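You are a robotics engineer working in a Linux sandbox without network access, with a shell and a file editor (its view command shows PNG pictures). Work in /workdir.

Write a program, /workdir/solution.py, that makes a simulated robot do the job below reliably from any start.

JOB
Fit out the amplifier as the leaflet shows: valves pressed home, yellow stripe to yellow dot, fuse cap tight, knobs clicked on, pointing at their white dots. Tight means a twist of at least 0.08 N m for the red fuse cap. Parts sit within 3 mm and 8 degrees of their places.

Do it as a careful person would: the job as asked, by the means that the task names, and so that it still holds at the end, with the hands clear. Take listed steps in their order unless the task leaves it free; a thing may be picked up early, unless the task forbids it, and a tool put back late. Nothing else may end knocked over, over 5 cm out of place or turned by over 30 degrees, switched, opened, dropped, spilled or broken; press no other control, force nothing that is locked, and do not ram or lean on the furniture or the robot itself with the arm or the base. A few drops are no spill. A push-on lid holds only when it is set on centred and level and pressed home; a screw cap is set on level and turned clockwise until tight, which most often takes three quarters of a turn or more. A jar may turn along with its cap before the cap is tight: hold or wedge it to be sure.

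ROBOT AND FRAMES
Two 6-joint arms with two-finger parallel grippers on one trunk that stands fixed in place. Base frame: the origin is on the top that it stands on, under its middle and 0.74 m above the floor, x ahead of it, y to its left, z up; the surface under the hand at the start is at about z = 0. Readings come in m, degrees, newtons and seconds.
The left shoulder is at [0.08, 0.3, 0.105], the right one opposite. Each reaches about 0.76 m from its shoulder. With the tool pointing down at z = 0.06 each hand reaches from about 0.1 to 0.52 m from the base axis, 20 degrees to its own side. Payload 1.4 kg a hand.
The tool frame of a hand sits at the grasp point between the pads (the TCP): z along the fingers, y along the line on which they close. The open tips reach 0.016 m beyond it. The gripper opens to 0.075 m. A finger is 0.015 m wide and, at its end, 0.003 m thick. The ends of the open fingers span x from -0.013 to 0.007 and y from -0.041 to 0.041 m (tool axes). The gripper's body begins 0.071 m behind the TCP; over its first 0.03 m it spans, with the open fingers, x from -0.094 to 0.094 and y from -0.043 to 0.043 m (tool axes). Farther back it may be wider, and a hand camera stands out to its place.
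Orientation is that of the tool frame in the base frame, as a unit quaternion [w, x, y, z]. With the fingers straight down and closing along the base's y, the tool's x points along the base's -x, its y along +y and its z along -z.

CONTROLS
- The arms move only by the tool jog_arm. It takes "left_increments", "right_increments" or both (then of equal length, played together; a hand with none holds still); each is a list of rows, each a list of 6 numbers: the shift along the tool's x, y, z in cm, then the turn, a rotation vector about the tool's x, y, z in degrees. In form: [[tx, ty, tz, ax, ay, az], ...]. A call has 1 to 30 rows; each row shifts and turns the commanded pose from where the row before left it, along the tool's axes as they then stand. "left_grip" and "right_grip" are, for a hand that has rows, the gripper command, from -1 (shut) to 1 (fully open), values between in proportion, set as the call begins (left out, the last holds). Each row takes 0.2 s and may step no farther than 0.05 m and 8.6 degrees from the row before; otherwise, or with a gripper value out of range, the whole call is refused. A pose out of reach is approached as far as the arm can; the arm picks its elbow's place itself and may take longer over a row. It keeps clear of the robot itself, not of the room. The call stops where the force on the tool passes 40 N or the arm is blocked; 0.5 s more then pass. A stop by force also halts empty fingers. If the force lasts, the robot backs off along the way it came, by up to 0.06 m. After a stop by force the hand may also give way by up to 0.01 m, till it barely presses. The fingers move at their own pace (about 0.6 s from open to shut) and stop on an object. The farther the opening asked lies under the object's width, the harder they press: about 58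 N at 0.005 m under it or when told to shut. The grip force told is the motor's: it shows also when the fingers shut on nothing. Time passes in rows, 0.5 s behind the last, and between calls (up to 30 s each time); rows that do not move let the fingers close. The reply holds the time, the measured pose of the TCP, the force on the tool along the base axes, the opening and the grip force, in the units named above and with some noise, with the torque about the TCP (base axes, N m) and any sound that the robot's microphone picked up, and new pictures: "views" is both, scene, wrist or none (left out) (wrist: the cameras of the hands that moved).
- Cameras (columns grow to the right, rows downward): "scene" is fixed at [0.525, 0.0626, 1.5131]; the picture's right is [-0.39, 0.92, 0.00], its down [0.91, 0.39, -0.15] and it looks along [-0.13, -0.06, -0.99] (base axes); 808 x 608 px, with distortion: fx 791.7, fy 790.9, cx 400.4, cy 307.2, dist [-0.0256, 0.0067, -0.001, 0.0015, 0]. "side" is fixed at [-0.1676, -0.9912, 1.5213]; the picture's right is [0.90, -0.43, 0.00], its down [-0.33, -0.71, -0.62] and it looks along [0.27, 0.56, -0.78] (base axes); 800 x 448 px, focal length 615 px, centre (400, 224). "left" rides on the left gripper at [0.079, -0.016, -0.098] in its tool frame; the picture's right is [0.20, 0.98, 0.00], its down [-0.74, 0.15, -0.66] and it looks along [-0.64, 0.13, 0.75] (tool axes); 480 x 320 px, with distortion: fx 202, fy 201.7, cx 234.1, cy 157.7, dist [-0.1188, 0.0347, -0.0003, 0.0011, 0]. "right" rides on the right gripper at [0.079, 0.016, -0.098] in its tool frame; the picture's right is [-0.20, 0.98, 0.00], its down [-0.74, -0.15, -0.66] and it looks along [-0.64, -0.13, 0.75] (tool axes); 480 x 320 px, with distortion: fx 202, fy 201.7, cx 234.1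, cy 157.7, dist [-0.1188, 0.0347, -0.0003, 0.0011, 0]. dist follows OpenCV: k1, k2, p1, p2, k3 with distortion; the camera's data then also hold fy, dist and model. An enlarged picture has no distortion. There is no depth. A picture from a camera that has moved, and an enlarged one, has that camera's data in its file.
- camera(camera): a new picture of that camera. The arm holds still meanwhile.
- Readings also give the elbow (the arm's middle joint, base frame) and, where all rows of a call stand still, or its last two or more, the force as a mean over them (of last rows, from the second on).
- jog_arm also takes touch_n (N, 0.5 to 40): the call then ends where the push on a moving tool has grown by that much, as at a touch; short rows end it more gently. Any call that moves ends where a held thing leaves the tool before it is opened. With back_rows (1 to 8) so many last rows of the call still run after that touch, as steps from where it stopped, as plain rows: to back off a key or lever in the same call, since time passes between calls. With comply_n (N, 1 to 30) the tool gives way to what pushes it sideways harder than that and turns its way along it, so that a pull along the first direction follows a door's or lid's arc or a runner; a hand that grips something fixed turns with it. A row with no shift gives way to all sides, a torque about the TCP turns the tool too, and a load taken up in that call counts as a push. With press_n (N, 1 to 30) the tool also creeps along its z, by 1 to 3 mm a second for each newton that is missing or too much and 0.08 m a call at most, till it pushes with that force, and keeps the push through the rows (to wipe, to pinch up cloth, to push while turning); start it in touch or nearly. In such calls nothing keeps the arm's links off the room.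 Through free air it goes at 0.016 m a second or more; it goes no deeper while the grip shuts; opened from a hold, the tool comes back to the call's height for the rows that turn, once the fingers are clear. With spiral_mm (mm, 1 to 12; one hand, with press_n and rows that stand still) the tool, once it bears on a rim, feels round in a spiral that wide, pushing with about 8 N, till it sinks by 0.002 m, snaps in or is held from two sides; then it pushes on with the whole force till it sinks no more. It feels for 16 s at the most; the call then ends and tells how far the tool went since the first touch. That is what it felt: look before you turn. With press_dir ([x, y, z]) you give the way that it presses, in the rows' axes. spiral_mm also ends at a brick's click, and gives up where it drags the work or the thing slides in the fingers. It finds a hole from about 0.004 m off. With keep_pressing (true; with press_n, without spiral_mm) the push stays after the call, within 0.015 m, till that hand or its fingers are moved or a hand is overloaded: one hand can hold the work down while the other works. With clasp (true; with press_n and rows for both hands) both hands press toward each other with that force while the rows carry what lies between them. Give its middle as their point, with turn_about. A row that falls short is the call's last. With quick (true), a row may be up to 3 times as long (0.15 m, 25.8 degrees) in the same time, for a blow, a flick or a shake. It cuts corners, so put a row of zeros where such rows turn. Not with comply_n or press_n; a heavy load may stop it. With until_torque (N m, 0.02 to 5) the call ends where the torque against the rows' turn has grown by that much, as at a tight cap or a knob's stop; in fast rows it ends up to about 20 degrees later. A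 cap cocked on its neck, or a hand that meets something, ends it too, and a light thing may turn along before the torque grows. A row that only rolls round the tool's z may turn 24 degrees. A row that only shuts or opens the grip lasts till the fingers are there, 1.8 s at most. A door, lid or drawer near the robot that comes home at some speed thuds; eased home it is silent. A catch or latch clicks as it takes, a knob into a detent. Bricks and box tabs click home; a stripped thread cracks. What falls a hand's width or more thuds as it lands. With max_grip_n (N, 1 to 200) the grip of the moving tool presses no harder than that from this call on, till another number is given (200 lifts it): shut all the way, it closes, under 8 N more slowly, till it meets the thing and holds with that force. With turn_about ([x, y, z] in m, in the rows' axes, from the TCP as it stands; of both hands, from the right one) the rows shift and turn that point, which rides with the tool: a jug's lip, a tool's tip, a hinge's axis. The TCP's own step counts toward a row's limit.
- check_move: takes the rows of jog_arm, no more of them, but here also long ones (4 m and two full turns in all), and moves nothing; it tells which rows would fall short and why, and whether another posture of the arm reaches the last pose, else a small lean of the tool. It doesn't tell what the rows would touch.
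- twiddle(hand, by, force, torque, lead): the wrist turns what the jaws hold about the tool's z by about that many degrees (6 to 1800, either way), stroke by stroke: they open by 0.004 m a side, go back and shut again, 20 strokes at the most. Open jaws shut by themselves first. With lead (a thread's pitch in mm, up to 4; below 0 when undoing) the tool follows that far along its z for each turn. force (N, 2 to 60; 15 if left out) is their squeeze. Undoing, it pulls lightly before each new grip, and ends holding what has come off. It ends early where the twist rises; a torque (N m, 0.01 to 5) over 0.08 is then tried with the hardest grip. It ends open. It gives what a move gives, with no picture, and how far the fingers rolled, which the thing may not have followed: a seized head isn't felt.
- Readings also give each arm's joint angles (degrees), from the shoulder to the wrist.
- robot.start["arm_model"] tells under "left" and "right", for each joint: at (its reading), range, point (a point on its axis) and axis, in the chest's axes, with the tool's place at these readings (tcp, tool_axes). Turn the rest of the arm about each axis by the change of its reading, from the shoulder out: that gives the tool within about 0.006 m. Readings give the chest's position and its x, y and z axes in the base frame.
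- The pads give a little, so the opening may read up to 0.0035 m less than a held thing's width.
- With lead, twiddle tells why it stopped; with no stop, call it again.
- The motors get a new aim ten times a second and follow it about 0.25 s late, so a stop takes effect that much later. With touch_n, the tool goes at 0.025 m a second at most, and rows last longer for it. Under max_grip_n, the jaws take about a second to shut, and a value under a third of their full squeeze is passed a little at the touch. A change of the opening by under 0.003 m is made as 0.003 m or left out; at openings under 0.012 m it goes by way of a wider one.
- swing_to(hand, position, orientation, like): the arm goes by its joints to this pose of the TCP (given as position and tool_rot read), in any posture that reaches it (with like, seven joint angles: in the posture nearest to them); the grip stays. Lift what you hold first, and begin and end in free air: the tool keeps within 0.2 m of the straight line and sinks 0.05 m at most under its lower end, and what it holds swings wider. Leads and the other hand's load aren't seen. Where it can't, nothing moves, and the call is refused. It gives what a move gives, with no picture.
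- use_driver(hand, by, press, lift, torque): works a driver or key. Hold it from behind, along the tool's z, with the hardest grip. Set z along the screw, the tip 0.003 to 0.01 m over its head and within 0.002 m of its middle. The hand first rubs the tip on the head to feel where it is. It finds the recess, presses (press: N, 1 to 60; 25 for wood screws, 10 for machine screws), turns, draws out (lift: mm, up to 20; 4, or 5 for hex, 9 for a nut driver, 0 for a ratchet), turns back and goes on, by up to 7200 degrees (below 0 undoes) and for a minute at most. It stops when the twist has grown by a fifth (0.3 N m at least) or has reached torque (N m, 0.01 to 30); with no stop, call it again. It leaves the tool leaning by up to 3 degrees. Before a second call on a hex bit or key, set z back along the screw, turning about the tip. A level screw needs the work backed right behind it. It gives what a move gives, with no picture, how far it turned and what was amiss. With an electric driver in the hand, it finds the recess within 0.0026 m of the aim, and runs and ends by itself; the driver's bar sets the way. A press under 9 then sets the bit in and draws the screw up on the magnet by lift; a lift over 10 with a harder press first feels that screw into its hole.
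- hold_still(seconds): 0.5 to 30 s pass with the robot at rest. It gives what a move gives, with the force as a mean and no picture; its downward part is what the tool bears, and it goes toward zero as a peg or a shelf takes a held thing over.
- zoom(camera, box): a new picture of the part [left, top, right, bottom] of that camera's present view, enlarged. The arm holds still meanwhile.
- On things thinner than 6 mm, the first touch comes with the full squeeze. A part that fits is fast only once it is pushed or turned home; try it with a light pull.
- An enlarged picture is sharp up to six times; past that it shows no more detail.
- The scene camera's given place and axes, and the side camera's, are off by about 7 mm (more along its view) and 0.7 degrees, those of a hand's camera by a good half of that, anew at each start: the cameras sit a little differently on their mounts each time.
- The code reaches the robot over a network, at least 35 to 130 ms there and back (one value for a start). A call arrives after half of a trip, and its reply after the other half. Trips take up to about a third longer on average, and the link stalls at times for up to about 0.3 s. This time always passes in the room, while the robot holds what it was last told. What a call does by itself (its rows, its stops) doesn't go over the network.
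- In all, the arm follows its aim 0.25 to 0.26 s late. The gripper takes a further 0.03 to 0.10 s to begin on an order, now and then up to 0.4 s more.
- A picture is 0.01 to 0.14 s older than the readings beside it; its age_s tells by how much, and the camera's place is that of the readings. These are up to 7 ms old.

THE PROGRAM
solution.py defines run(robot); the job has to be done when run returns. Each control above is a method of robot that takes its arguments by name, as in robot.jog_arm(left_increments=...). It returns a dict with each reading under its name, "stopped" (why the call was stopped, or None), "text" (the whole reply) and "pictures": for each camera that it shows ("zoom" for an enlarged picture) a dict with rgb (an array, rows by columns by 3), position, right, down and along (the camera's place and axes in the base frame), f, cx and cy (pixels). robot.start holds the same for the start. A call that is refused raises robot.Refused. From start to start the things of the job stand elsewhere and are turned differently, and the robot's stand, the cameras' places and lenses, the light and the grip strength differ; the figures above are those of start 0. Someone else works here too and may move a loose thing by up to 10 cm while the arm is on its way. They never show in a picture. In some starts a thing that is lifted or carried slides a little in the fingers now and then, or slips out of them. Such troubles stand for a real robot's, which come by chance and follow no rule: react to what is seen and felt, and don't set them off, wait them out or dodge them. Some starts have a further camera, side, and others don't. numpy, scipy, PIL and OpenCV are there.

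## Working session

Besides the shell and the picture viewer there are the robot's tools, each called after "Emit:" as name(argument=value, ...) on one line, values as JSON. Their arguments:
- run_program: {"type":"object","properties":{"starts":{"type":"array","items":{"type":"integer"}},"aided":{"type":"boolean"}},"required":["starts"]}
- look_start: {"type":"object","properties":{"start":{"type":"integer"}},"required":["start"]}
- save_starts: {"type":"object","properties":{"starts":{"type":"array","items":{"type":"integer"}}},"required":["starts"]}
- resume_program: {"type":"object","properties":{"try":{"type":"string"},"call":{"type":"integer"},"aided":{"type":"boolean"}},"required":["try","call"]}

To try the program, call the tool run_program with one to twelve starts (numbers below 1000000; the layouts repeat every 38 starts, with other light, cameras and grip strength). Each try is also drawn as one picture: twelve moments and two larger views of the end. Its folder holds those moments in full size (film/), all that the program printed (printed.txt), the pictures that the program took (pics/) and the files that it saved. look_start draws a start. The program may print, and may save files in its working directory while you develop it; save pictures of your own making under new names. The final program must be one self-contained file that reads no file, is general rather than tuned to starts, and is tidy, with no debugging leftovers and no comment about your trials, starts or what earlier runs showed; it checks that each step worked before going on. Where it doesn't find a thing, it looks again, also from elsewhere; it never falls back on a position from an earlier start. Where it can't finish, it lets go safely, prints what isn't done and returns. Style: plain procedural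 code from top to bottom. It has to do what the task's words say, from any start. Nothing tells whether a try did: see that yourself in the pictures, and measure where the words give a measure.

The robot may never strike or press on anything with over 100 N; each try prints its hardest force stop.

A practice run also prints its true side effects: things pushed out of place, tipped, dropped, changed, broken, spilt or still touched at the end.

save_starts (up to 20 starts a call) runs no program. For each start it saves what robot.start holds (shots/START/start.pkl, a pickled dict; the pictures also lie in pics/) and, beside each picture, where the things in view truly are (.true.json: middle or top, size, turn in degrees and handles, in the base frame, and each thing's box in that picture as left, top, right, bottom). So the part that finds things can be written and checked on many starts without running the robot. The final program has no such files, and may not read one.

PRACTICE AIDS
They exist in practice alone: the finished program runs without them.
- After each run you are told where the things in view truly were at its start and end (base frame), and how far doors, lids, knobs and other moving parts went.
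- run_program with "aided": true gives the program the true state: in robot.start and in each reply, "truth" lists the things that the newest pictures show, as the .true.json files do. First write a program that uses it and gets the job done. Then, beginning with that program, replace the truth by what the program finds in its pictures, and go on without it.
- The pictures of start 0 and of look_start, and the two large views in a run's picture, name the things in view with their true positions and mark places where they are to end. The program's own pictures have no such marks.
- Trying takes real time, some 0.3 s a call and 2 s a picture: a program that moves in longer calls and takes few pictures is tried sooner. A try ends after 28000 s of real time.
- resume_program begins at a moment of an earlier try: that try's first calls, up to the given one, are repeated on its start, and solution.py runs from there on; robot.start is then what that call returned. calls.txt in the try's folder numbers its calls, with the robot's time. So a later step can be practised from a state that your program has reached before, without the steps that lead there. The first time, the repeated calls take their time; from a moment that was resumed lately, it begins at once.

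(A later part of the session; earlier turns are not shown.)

```bash
cd /workdir; ls; wc -l src/*.py; ls dev tools; ls runs | tail -10
```

```text
__pycache__
data
dev
old
pics
runs
shots
solution.py
src
start0
tools
view
   196 src/a_geometry.py
   169 src/b_world.py
   208 src/c_motion.py
   268 src/d_cameras.py
   203 src/e_outline.py
   311 src/f_finding.py
   192 src/g_planning.py
   123 src/h_survey.py
   306 src/i_handling.py
    46 src/y_setup.py
   100 src/z_run.py
  2122 total
dev:
_res.py
cal.py
cap1.py
close.py
full.py
harness.py
ins1.py
ins2.py
ins3.py
ins4.py
ins5.py
prims.py
surv2.py
track.py
x1.py

tools:
ba1.py
build.sh
cal1.py
cal2.py
cal3.py
crops.py
dims.py
dry.py
k0.py
lay.py
leaf.py
leaf2.py
lg.sh
lib.py
mock.py
ov.py
par.sh
res.sh
summ.py
surv.py
t_cal_paths.py
t_cand.py
t_chassis.py
t_clut.py
t_crop.py
t_dims.py
t_dome.py
t_find.py
t_guess.py
t_park.py
t_plan.py
t_score.py
t_spin.py
t_src.py
t_why.py
v1.py
v2.py
v3.py
024_start49
025_start38
025_start39
026_start39
027_start38
027_start39
028_start38
028_start39
029_start38
029_start39
```

```bash
cd /workdir; cat src/a_geometry.py src/b_world.py src/c_motion.py
```

```text
"""Fit out the valve amplifier as its leaflet shows.

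The chassis is the measuring standard: the fixed cameras and both arms are
calibrated against its sockets, and all poses (4x4 matrices, metres) live in
the frame that results.  Each part is then found, picked up, set down and
gripped anew where its final grip is out of reach, fitted, and checked.
"""
from types import SimpleNamespace

import cv2
import numpy as np
from scipy import ndimage
from scipy.optimize import least_squares
from scipy.spatial import ConvexHull
from scipy.spatial.transform import Rotation

MM = 0.001
DEG = np.pi / 180
UP = np.array([0.0, 0.0, 1.0])

S = SimpleNamespace()  # what is known of the robot and the table during a run


class Setback(Exception):
    """A step did not work out; the caller looks again and tries anew."""


# ---------------------------------------------------------------- poses

def turn(axis, angle):
    """Rotation(s) about the x (0), y (1) or z (2) axis."""
    angle = np.asarray(angle, float)
    i, j = (axis + 1) % 3, (axis + 2) % 3
    pose = np.zeros(angle.shape + (4, 4))
    pose[..., axis, axis] = pose[..., 3, 3] = 1
    pose[..., i, i] = pose[..., j, j] = np.cos(angle)
    pose[..., j, i] = np.sin(angle)
    pose[..., i, j] = -pose[..., j, i]
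    return pose


def shift(vector):
    vector = np.asarray(vector, float)
    pose = np.tile(np.eye(4), vector.shape[:-1] + (1, 1))
    pose[..., :3, 3] = vector
    return pose


def lifted(pose, height):
    return shift(np.multiply.outer(height, UP)) @ pose


def inverse(pose):
    result = pose.copy()
    result[..., :3, :3] = np.swapaxes(pose[..., :3, :3], -1, -2)
    result[..., :3, 3] = -(result[..., :3, :3] @ pose[..., :3, 3:])[..., 0]
    return result


def carry(pose, points):
    """Points (m, 3) moved by one pose or by many."""
    points = np.asarray(points, float)
    moved = np.atleast_2d(points) @ np.swapaxes(pose[..., :3, :3], -1, -2) + pose[..., None, :3, 3]
    return moved[..., 0, :] if points.ndim == 1 else moved


def from_vector(vector):
    """Pose from a shift and a rotation vector."""
    pose = shift(vector[..., :3])
    pose[..., :3, :3] = Rotation.from_rotvec(vector[..., 3:]).as_matrix()
    return pose


def to_vector(pose):
    return np.concatenate([pose[..., :3, 3], Rotation.from_matrix(pose[..., :3, :3]).as_rotvec()], -1)


def length(vector):
    return np.linalg.norm(vector, axis=-1)


def unit(vector):
    return vector / np.maximum(length(vector), 1e-12)[..., None]


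def wrap(angle):
    return (angle + np.pi) % (2 * np.pi) - np.pi


def heading(pose):
    return np.arctan2(pose[..., 1, 0], pose[..., 0, 0])


def lean(pose):
    """Angle between a pose's z axis and the vertical."""
    return np.arccos(np.clip(pose[..., 2, 2], -1, 1))


def upright(pose):
    """The pose with its lean taken out by the shortest turn."""
    axis = unit(np.cross(pose[:3, 2], UP) + [1e-12, 0, 0])
    result = from_vector(np.r_[0, 0, 0, axis * lean(pose)]) @ pose
    result[:3, 3] = pose[:3, 3]
    return result


def lattice(*axes):
    """All combinations of the given coordinates, one per row."""
    return np.stack(np.meshgrid(*axes, indexing="ij"), -1).reshape(-1, len(axes))


# ---------------------------------------------------------------- arm kinematics

SIDE = {"left": 1.0, "right": -1.0}
OTHER = {"left": "right", "right": "left"}
UPPER_ARM, FOREARM, WRIST = 0.264, np.array([0.245, 0.0, 0.06]), 0.074
FLANGE = turn(1, np.pi / 2) @ shift([0.044, 0.0, 0.1663])
STIFFNESS = np.array([80.0, 80.0, 80.0, 10.0, 10.0, 10.0])  # N m / rad
LINK_MASS = np.array([1.47, 0.98, 0.87, 0.7])
JOINT_AXIS = (2, 1, 1, 1, 2, 0)
LOW = np.array([-148, -88, -88, -88, -88, -118]) * DEG
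HIGH = np.array([148, 118, 85, 88, 88, 118]) * DEG


def shoulder(hand):
    return np.array([0.06, 0.3 * SIDE[hand], 0.105])


def link_frames(hand, joints):
    """Nominal frames of the six joints, then of the tool."""
    steps = (shoulder(hand), [0.02, 0, 0], [0, 0, UPPER_ARM], FOREARM, [WRIST, 0, 0], [0, 0, 0])
    frames = [np.eye(4)]
    for k, step in enumerate(steps):
        frames.append(frames[-1] @ shift(step) @ turn(JOINT_AXIS[k], joints[..., k]))
    return frames[1:] + [frames[-1] @ FLANGE]


def nominal_joints(hand, pose):
    """Joint angles for a tool pose, and whether the arm is long enough for it."""
    wrist = pose @ inverse(FLANGE)
    reach = wrist[..., :3, 3] - shoulder(hand)
    swing = np.arctan2(reach[..., 1], reach[..., 0])
    axes = turn(2, -swing) @ wrist
    pitch = np.arctan2(-axes[..., 2, 0], axes[..., 0, 0])
    out = np.hypot(reach[..., 0], reach[..., 1]) - 0.02 - WRIST * np.cos(pitch)
    up = reach[..., 2] + WRIST * np.sin(pitch)
    span, fore = np.hypot(out, up), length(FOREARM)
    at_shoulder = (UPPER_ARM ** 2 + span ** 2 - fore ** 2) / (2 * UPPER_ARM * span)
    at_elbow = (span ** 2 - UPPER_ARM ** 2 - fore ** 2) / (2 * UPPER_ARM * fore)
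    second = np.arctan2(out, up) - np.arccos(np.clip(at_shoulder, -1, 1))
    third = np.arccos(np.clip(at_elbow, -1, 1)) - np.arctan2(FOREARM[0], FOREARM[2])
    joints = np.stack([swing, second, third, wrap(pitch - second - third),
                       np.arcsin(np.clip(axes[..., 1, 0], -1, 1)),
                       np.arctan2(-axes[..., 1, 2], axes[..., 1, 1])], -1)
    return joints, np.abs(at_elbow) < 1


def joint_torques(frames, point, force):
    """Torque about each joint of a force that acts at a point."""
    return np.stack([(np.cross(point - frame[..., :3, 3], force) * frame[..., :3, axis]).sum(-1)
                     for frame, axis in zip(frames, JOINT_AXIS)], -1)


def gravity_torques(hand, joints):
    frames = link_frames(hand, joints)
    origin = [frame[..., :3, 3] for frame in frames]
    centres = ((origin[1] + origin[2]) / 2, (origin[2] + origin[3]) / 2, origin[4],
               carry(frames[6], [-0.044, 0, -0.1]))
    return sum(joint_torques(frames, centre, -9.8 * mass * UP) * (np.arange(6) <= last)
               for centre, mass, last in zip(centres, LINK_MASS, (1, 2, 3, 5)))


def true_frames(hand, joints, errors=None):
    """Where the links truly are at these joint readings.

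    `errors` has four rows: joint zeros, joint sag per N m, the pose error of
    the arm's base, and that of the camera's mount.
    """
    zero, sag, base, _ = S.arm[hand].errors if errors is None else errors
    base = shift(shoulder(hand)) @ from_vector(base) @ shift(-shoulder(hand))
    return [base @ frame for frame in link_frames(hand, joints + zero + sag * gravity_torques(hand, joints))]


def tool_at(hand, joints):
    return true_frames(hand, joints)[6]


def joints_for(hand, pose):
    """Joint readings at which the tool truly has a pose, and their room to the joint limits."""
    zero, sag, base, _ = S.arm[hand].errors
    base = shift(shoulder(hand)) @ from_vector(base) @ shift(-shoulder(hand))
    joints, reached = nominal_joints(hand, inverse(base) @ pose)
    joints = joints - zero - sag * gravity_torques(hand, joints - zero)
    straight = joints[..., 2] + np.arctan2(FOREARM[0], FOREARM[2]) - 12 * DEG
    room = np.minimum(np.minimum(joints - LOW, HIGH - joints).min(-1), straight)
    return joints, np.where(reached, room, -1.0)


# ---------------------------------------------------------------- shapes

# The chassis frame has x along the long side and y toward the transformers.
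PLATE, SOCKET_TOP, HOLDER_TOP, SHAFT_TOP = 52 * MM, 66 * MM, 74 * MM, 68 * MM
SOCKETS = np.array([[x, y, SOCKET_TOP / MM] for x, y in
                    ((-124, 6), (-66, 6), (-8, 6), (50, 6), (118, 6), (-124, -58), (-60, -58))]) * MM
HOLDER = np.array([-4 * MM, -58 * MM, HOLDER_TOP])
SHAFTS = np.array([[x, -58, SHAFT_TOP / MM] for x in (44, 85, 126)]) * MM
YELLOW_DOTS = SOCKETS - [0, 13.5 * MM, 0]
WHITE_DOTS = np.array([[x, -39 * MM, PLATE] for x in SHAFTS[:, 0]])
BLOCK_TOP = 18 * MM
HOLES = {"large block": lattice((-33, 33), (-70, 0, 70), [18]) * MM, "small block": np.array([[-27, 0, 18]]) * MM}
FUSE_HOLE = np.array([33, 0, 18]) * MM
CELL, CLUTTER_TOP = 2 * MM, 26 * MM


def box(x, y, z, rounding=0.0):
    """A solid from its spans in mm; `rounding` rounds its upright edges."""
    spans = np.array([x, y, z]) * MM
    return spans.mean(1), (spans[:, 1] - spans[:, 0]) / 2, rounding * MM


def rod(radius, bottom, top, x=0.0, y=0.0):
    return box((x - radius, x + radius), (y - radius, y + radius), (bottom, top), radius)


SOLIDS = {
    "tall": [rod(16, 0, 22), rod(14.5, 22, 91), rod(10, -13, 0)],
    "short": [rod(16, 0, 22), rod(14, 22, 58), rod(10, -13, 0)],
    "fat": [rod(16, 0, 102), rod(19.5, 32, 80), rod(22, 44, 70), rod(10, -13, 0)],
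    "can": [rod(19.5, 0, 79)],
    "fuse": [rod(3, 0, 32)],
    "cap": [rod(13, 0, 26)],
    "knob": [rod(12, 0, 18)],
    "large block": [box((-60, 60), (-100, 100), (0, 18))],
    "small block": [box((-56, 56), (-28, 28), (0, 18))],
    "chassis": ([box((-164, 164), (-112, 112), (0, PLATE / MM + 2)), rod(8, 0, HOLDER_TOP / MM, *HOLDER[:2] / MM)]
                + [box(x, (50, 105), (0, 104), 5) for x in ((-144, -72), (-56, 16), (54, 143))]
                + [rod(17, 0, z, x, y) for x, y, z in SOCKETS / MM]
                + [rod(3, 0, z, x, y) for x, y, z in SHAFTS / MM]),
    "leaflet": [box((-220, 220), (-10, 305), (-120, 8))],
    "clutter": [box((0, 760), (0, 1600), (0, CLUTTER_TOP / MM))],
    "mast": [rod(60, 0, 80), rod(45, 0, 900)],
    "pedestal": [rod(38, -105, 35), box((-40, 40), (-100, 100), (-105, -97))],
    "upper arm": [box((-32, 32), (-42, 42), (-32, 300), 15)],
    "forearm": [box((-35, 40), (-40, 40), (-35, 90), 10), box((0, 215), (-34, 34), (25, 92), 10)],
    "hand": [box((-150, 110), (-70, 70), (-280, 20), 30)],
}
CORNERS = {kind: np.concatenate([centre + half * lattice((-1, 1), (-1, 1), (-1, 1)) for centre, half, _ in solids])
           for kind, solids in SOLIDS.items()}


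def thing(kind, pose, **more):
    """A thing on the table: `checked` from close by, `home` once it is fitted.

    Its stripe or pointer lies toward +x; that `mark` is unseen (so guessed), rough or exact.
    """
    return SimpleNamespace(kind=kind, pose=pose, checked=False, mark="unseen", home=False, **more)


def solid_distance(solids, points):
    """Signed distance of points from a set of solids."""
    nearest = np.inf
    for centre, half, rounding in solids:
        x, y, z = (np.abs(points[..., k] - centre[k]) - half[k] for k in range(3))
        x, y = x + rounding, y + rounding
        flat = np.hypot(np.maximum(x, 0), np.maximum(y, 0)) + np.minimum(np.maximum(x, y), 0) - rounding
        solid = np.hypot(np.maximum(flat, 0), np.maximum(z, 0)) + np.minimum(np.maximum(flat, z), 0)
        nearest = np.minimum(nearest, solid)
    return nearest


def clutter_distance(item, points):
    """Distance of points from the things that are no part of the job, as mapped on the table."""
    cells = np.clip(np.rint(points[:, :2] / CELL).astype(int), 0, np.array(item.map.shape) - 1)
    flat, z = item.map[cells[:, 0], cells[:, 1]], points[:, 2] - CLUTTER_TOP
    return np.hypot(np.maximum(flat, 0), np.maximum(z, 0)) + np.minimum(np.maximum(flat, z), 0)


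def corners(item):
    return carry(item.pose, CORNERS[item.kind])


def gap(points, radii, things, table=0.0, enough=0.05):
    """Least gap between each set of balls (n, m, 3) and the things or the table, if not enough."""
    flat, size = points.reshape(-1, 3), np.broadcast_to(radii, points.shape[:-1]).ravel()
    low, high = np.ascontiguousarray(flat.T) - size - enough, np.ascontiguousarray(flat.T) + size + enough
    least, most, nearest = low.min(1, initial=9), high.max(1, initial=-9), flat[:, 2] - table
    for item in things:
        hull = corners(item)
        start, end = hull.min(0), hull.max(0)
        if (start < most).all() and (end > least).all():
            near = np.flatnonzero((low[2] < end[2]) & (low[0] < end[0]) & (high[0] > start[0])
                                  & (low[1] < end[1]) & (high[1] > start[1]))
            local = carry(inverse(item.pose), flat[near])
            found = clutter_distance(item, local) if item.kind == "clutter" else solid_distance(SOLIDS[item.kind], local)
            nearest[near] = np.minimum(nearest[near], found)
    return (nearest - size).reshape(points.shape[:-1]).min(-1, initial=enough)


def finger_back(z):
    """The x of a finger's slanting edge at this z, both in mm in the tool frame."""
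    return np.interp(z, (-52, -36, -10, 16), (-93, -55, -30, -6))


def finger_balls(opening):
    """Rows of x, y, z and radius that outline the fingers in the tool frame."""
    rows = []
    for z in (16.5, 11, 5, -2, -10, -18, -26, -35, -44, -53):
        radius = np.interp(z, (-43, -25, -10, 16), (10, 6, 3, 1.5))
        front, back = 6.5 - radius, finger_back(z) + radius
        for x in np.linspace(front, back, int((front - back) / (4 + 1.2 * radius)) + 2):
            rows += [(x, side * (opening / MM / 2 + radius), z, radius) for side in (-1, 1)]
    return np.array(rows) * MM


def body_balls(hand):
    """Balls that outline the rest of the gripper and its camera."""
    rows = [(x, y, -72, 14) for x in (-82, -57, -32, -6) for y in (-32, -11, 11, 32)]
    rows += [(-44, 0, z, 32) for z in (-105, -135, -165)] + [(-80, 0, -96, 18)]
    rows += [(x, -SIDE[hand] * x / 5, -117 + x / 10, 8) for x in (0, 15, 30, 45, 60)]
    return np.array(rows + [(87, -18 * SIDE[hand], -108, 21)]) * MM


def part_balls(kind):
    """Balls that outline a round part in its own frame."""
    rows = []
    for centre, half, radius in SOLIDS[kind]:
        rim = min(radius, 5 * MM)
        for z in np.linspace(rim - half[2], half[2] - rim, int(half[2] / (8 * MM)) + 2) + centre[2]:
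            rows += [(*(radius - rim) * np.array([np.cos(a), np.sin(a)]), z, rim) for a in np.arange(8) * np.pi / 4]
    return np.array(rows)


ARM_BALLS = {1: [(0, 0, 150, 42), (0, 0, 205, 45), (0, 0, 264, 55)],
             2: [(0, 0, 50, 52), (50, 0, 60, 42), (95, 0, 60, 38), (140, 0, 60, 38), (185, 0, 60, 40), (245, 0, 60, 48)],
             3: [(37, 0, 0, 38), (74, 0, 0, 36), (74, 0, 42, 36), (74, 0, 80, 38)]}


def arm_things(hand, joints):
    frames = true_frames(hand, joints)
    return [thing("upper arm", frames[1]), thing("forearm", frames[2]), thing("hand", frames[6])]


def fixed_things():
    """The robot's mast and the pedestals of its arms."""
    pedestals = [shift(shoulder(hand) + S.arm[hand].errors[2, :3]) for hand in SIDE]
    middle = np.mean([S.arm[hand].errors[2, :3] for hand in SIDE], 0)
    return [thing("mast", shift(middle))] + [thing("pedestal", pose) for pose in pedestals]


def clearance(hand, joints, balls, things, enough=0.05):
    """Least gap to the things and to the arm itself at each row of joint readings.

    `balls` is what rides on the tool besides the gripper's body: fingers and load.
    """
    frames = true_frames(hand, joints)
    balls = np.vstack([balls, body_balls(hand)])
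    at_tool = carry(frames[6], balls[:, :3])
    links = [np.array(ARM_BALLS[k]) * MM for k in ARM_BALLS]
    points = np.concatenate([at_tool] + [carry(frames[k], link[:, :3]) for k, link in zip(ARM_BALLS, links)], -2)
    radii = np.concatenate([balls[:, 3]] + [link[:, 3] for link in links])
    upper, fore = ((solid_distance(SOLIDS[kind], carry(inverse(frame), at_tool)) - balls[:, 3]).min(-1)
                   for kind, frame in (("upper arm", frames[1]), ("forearm", frames[2])))
    own = np.minimum(upper, gap(points, radii, fixed_things(), -1.0, 0.08))
    own = np.interp(own / MM, (0, 8, 40, 60, 80), (-10, 0, 8, 30, 50)) * MM  # the robot keeps a margin of its own
    return np.where(fore < 8 * MM, -0.01, np.minimum(own, gap(points, radii, things, 0.0, enough)))


# ---------------------------------------------------------------- moving

HEADROOM = 0.13  # all loose things are lower than this
LEEWAY = np.array([0.8, 1.2, 1.2, 2.5, 2.5, 2.5]) * DEG  # how far an aim may lead a joint in free air


def read_pose(reply, hand):
    pose = shift(reply[hand + "_position"])
    pose[:3, :3] = Rotation.from_quat(reply[hand + "_tool_rot"], scalar_first=True).as_matrix()
    return pose


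def take_in(reply):
    for hand, arm in S.arm.items():
        arm.joints = nominal_joints(hand, read_pose(reply, hand))[0]
        arm.opening = reply[hand + "_grip_width"]
    S.reply, S.clicked = reply, S.clicked or "snap" in str(reply.get("heard"))


def tool(hand):
    return tool_at(hand, S.arm[hand].joints)


def subdivided(start, end, step):
    """Joint rows from just after `start` to `end`, none farther apart than `step`."""
    return np.linspace(start, end, int(np.abs(end - start).max() / step) + 2)[1:]


def row_poses(hand, start, end, pace):
    """Nominal tool poses, one per row, along a straight line in joint space."""
    poses = link_frames(hand, np.vstack([start, subdivided(start, end, 0.25 * DEG)]))[6]
    steps = to_vector(inverse(poses[:-1]) @ poses[1:])
    effort = np.maximum(length(steps[:, :3]) / 0.04, length(steps[:, 3:]) / (7.5 * DEG))
    effort = np.r_[0, np.cumsum(np.maximum(effort, np.abs(end - start).max() / len(steps) / (9 * DEG)))] / pace
    shares = np.interp(np.linspace(0, effort[-1], int(effort[-1]) + 2)[1:], effort, np.linspace(0, 1, len(effort)))
    return list(link_frames(hand, start + shares[:, None] * (end - start))[6])


def send(hand, aims, pace=1.0, **options):
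    """Lead the commanded joints through these aims; a repeated aim makes a pause."""
    arm = S.arm[hand]
    poses = [link_frames(hand, arm.aim)[6]]
    for start, end in zip([arm.aim] + list(aims), aims):
        poses += row_poses(hand, start, end, pace)
    poses = np.array(poses)
    rows = (to_vector(inverse(poses[:-1]) @ poses[1:]) * np.repeat([100, 1 / DEG], 3)).tolist()
    arm.aim = np.array(aims[-1])
    for first in range(0, len(rows), 30):
        take_in(S.robot.jog_arm(**{hand + "_increments": rows[first:first + 30]}, **options))
        reason = S.reply["stopped"] or next((told for key, told in S.reply.items() if "out of reach" in key), None)
        if reason:
            ease(hand)
            raise Setback(f"the {hand} arm stopped: {reason}")


def ease(hand):
    """Command the pose that the arm has got to, so that it presses no more."""
    S.arm[hand].aim = S.arm[hand].joints
    try:
        take_in(S.robot.swing_to(hand=hand, position=S.reply[hand + "_position"],
                                 orientation=S.reply[hand + "_tool_rot"]))
    except S.robot.Refused:
        log('EASE REFUSED')  # dev
        take_in(S.robot.hold_still(seconds=0.5))


def set_jaws(hand, opening, force=200):
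    arm = S.arm[hand]
    arm.asked = opening
    send(hand, [arm.aim], **{hand + "_grip": float(np.clip(opening / 0.0375 - 1, -1, 1))}, max_grip_n=force)


def load_balls(hand):
    """Balls for the fingers as they stand and for what they hold."""
    arm = S.arm[hand]
    balls = finger_balls(max(arm.opening, arm.asked))
    if arm.held:
        load = part_balls(arm.held.kind)
        balls = np.vstack([balls, np.c_[carry(arm.hold, load[:, :3]), load[:, 3]]])
    return balls


def obstacles(hand, *spared):
    spared = spared + tuple(arm.held for arm in S.arm.values())
    things = [item for item in S.things if not any(item is other for other in spared)]
    return things + arm_things(OTHER[hand], S.arm[OTHER[hand]].joints)


def lowest(hand, joints, balls):
    """Height of the lowest point of the hand and its load."""
    balls = np.vstack([balls, body_balls(hand)])
    return (carry(tool_at(hand, joints), balls[:, :3])[..., 2] - balls[:, 3]).min(-1)


def plan_path(hand, start, end, margin, climb):
    """Joint waypoints that keep a margin to everything, by growing trees from both ends.

    Away from its ends the path climbs (metres per radian) over whatever may stand about unseen.
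    """
    balls, things = load_balls(hand), obstacles(hand)
    ends = np.array([start, end])
    at_ends, low_ends = clearance(hand, ends, balls, things) - 2 * MM, lowest(hand, ends, balls) - 2 * MM
    weights = np.array([1.0, 1.0, 0.8, 0.5, 0.4, 0.3])

    def free_part(a, b):
        rows = subdivided(a * weights, b * weights, 1.2 * DEG) / weights
        from_ends = length((rows[:, None] - ends) * weights)
        needed = np.minimum(margin, (at_ends + 0.05 * from_ends).min(1))
        height = np.minimum(HEADROOM, (low_ends + climb * from_ends).min(1))
        blocked = np.flatnonzero((clearance(hand, rows, balls, things) < needed) | (lowest(hand, rows, balls) < height))
        return rows[:max(blocked[0] - 1, 0)] if len(blocked) else rows, not len(blocked)

    def grow(tree, target):
        parent = length((np.array([node for node, _ in tree]) - target) * weights).argmin()
        rows, reached = free_part(tree[parent][0], target)
        if len(rows):
            tree.append((rows[-1], parent))
        return len(rows) > 0, reached

    def branch(tree):
        nodes, index = [], len(tree) - 1
        while index is not None:
            node, index = tree[index]
            nodes.append(node)
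        return nodes

    if free_part(start, end)[1]:
        return [end]
    trees = [(start, None)], [(end, None)]
    for attempt in range(500):
        one, other = trees[attempt % 2], trees[1 - attempt % 2]
        spread = min(8 + attempt / 2, 60) * DEG
        target = one[0][0] + S.random.uniform(0, 0.6) * (other[0][0] - one[0][0]) + S.random.normal(0, spread, 6)
        target = np.clip(target, LOW + 4 * DEG, HIGH - 4 * DEG)
        target[2] = max(target[2], -60 * DEG)
        if grow(one, target)[0] and grow(other, one[-1][0])[1]:
            break
    else:
        return None
    path = branch(trees[0])[::-1] + branch(trees[1])[1:]
    for _ in range(30):
        i, j = np.sort(S.random.uniform(0, len(path) - 1, 2))
        a, b = (path[int(k)] + k % 1 * (path[int(k) + 1] - path[int(k)]) for k in (i, j))
        if int(i) < int(j) and free_part(a, b)[1]:
            path = path[:int(i) + 1] + [a, b] + path[int(j) + 1:]
    kept = [0]
    while kept[-1] < len(path) - 1:
        kept.append(next(k for k in range(len(path) - 1, kept[-1], -1)
                         if k == kept[-1] + 1 or free_part(path[kept[-1]], path[k])[1]))
    return [path[k] for k in kept[1:]]


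def travel(hand, joints):
    """Go to these joint readings round whatever is in the way."""
    arm = S.arm[hand]
    for margin, climb in ((0.03, 0.2), (0.02, 0.05), (0.01, 0.0)):
        path = plan_path(hand, arm.aim, joints, margin, climb)
        if path:
            arm.refuge = None
            send(hand, np.repeat(path, 2, axis=0))
            arm.refuge = tool(hand)  # where to draw back to after a setback
            return
    raise Setback(f"no free path for the {hand} arm")


def parked(hand, swing=125):
    return np.array([swing * SIDE[hand], -15, 10, 75, 0, 0]) * DEG


def park(hand, swing=125):
    if np.abs(S.arm[hand].aim - parked(hand, swing)).max() > DEG:
        travel(hand, parked(hand, swing))


def between(start, end, step=0.012):
    """Poses along a straight line from just after `start` to `end`."""
    change = to_vector(inverse(start) @ end)
    count = int(max(length(change[:3]) / step, length(change[3:]) / (4 * DEG))) + 2
    return start @ from_vector(np.linspace(0, 1, count)[1:, None] * change)


def glide(hand, pose, pace=0.3):
    """Move the tool along a straight line."""
    arm = S.arm[hand]
    joints, room = joints_for(hand, between(tool(hand), pose))
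    if room.min() < -0.5 * DEG:
        raise Setback(f"a pose is out of the {hand} arm's reach")
    send(hand, joints + np.clip(arm.aim - arm.joints, -0.5 * DEG, 0.5 * DEG), pace)


def steer(hand, pose, point=(0.0, 0.0, 0.0), tolerance=0.7 * MM):
    """Correct the tool's pose till a point on it is in place, the height counting less; returns what is left."""
    arm, wanted = S.arm[hand], joints_for(hand, pose)[0]
    for corrections in range(7):
        miss = length((carry(tool(hand), point) - carry(pose, point)) * [1, 1, 0.5])
        if miss < tolerance or corrections == 6:
            return miss
        send(hand, [wanted + np.clip(arm.aim - wanted + 0.8 * (wanted - arm.joints), -LEEWAY, LEEWAY)])


def bearing(hand, pose, point, force, twist=0.0):
    """The joint aim with which the tool, held up at this pose, presses down at a point and twists about the vertical."""
    joints = joints_for(hand, pose)[0]
    frames = true_frames(hand, joints)
    upward = np.array([frame[2, axis] for frame, axis in zip(frames, JOINT_AXIS)])
    return joints + (joint_torques(frames, carry(pose, point), -force * UP) + twist * upward) / STIFFNESS
```

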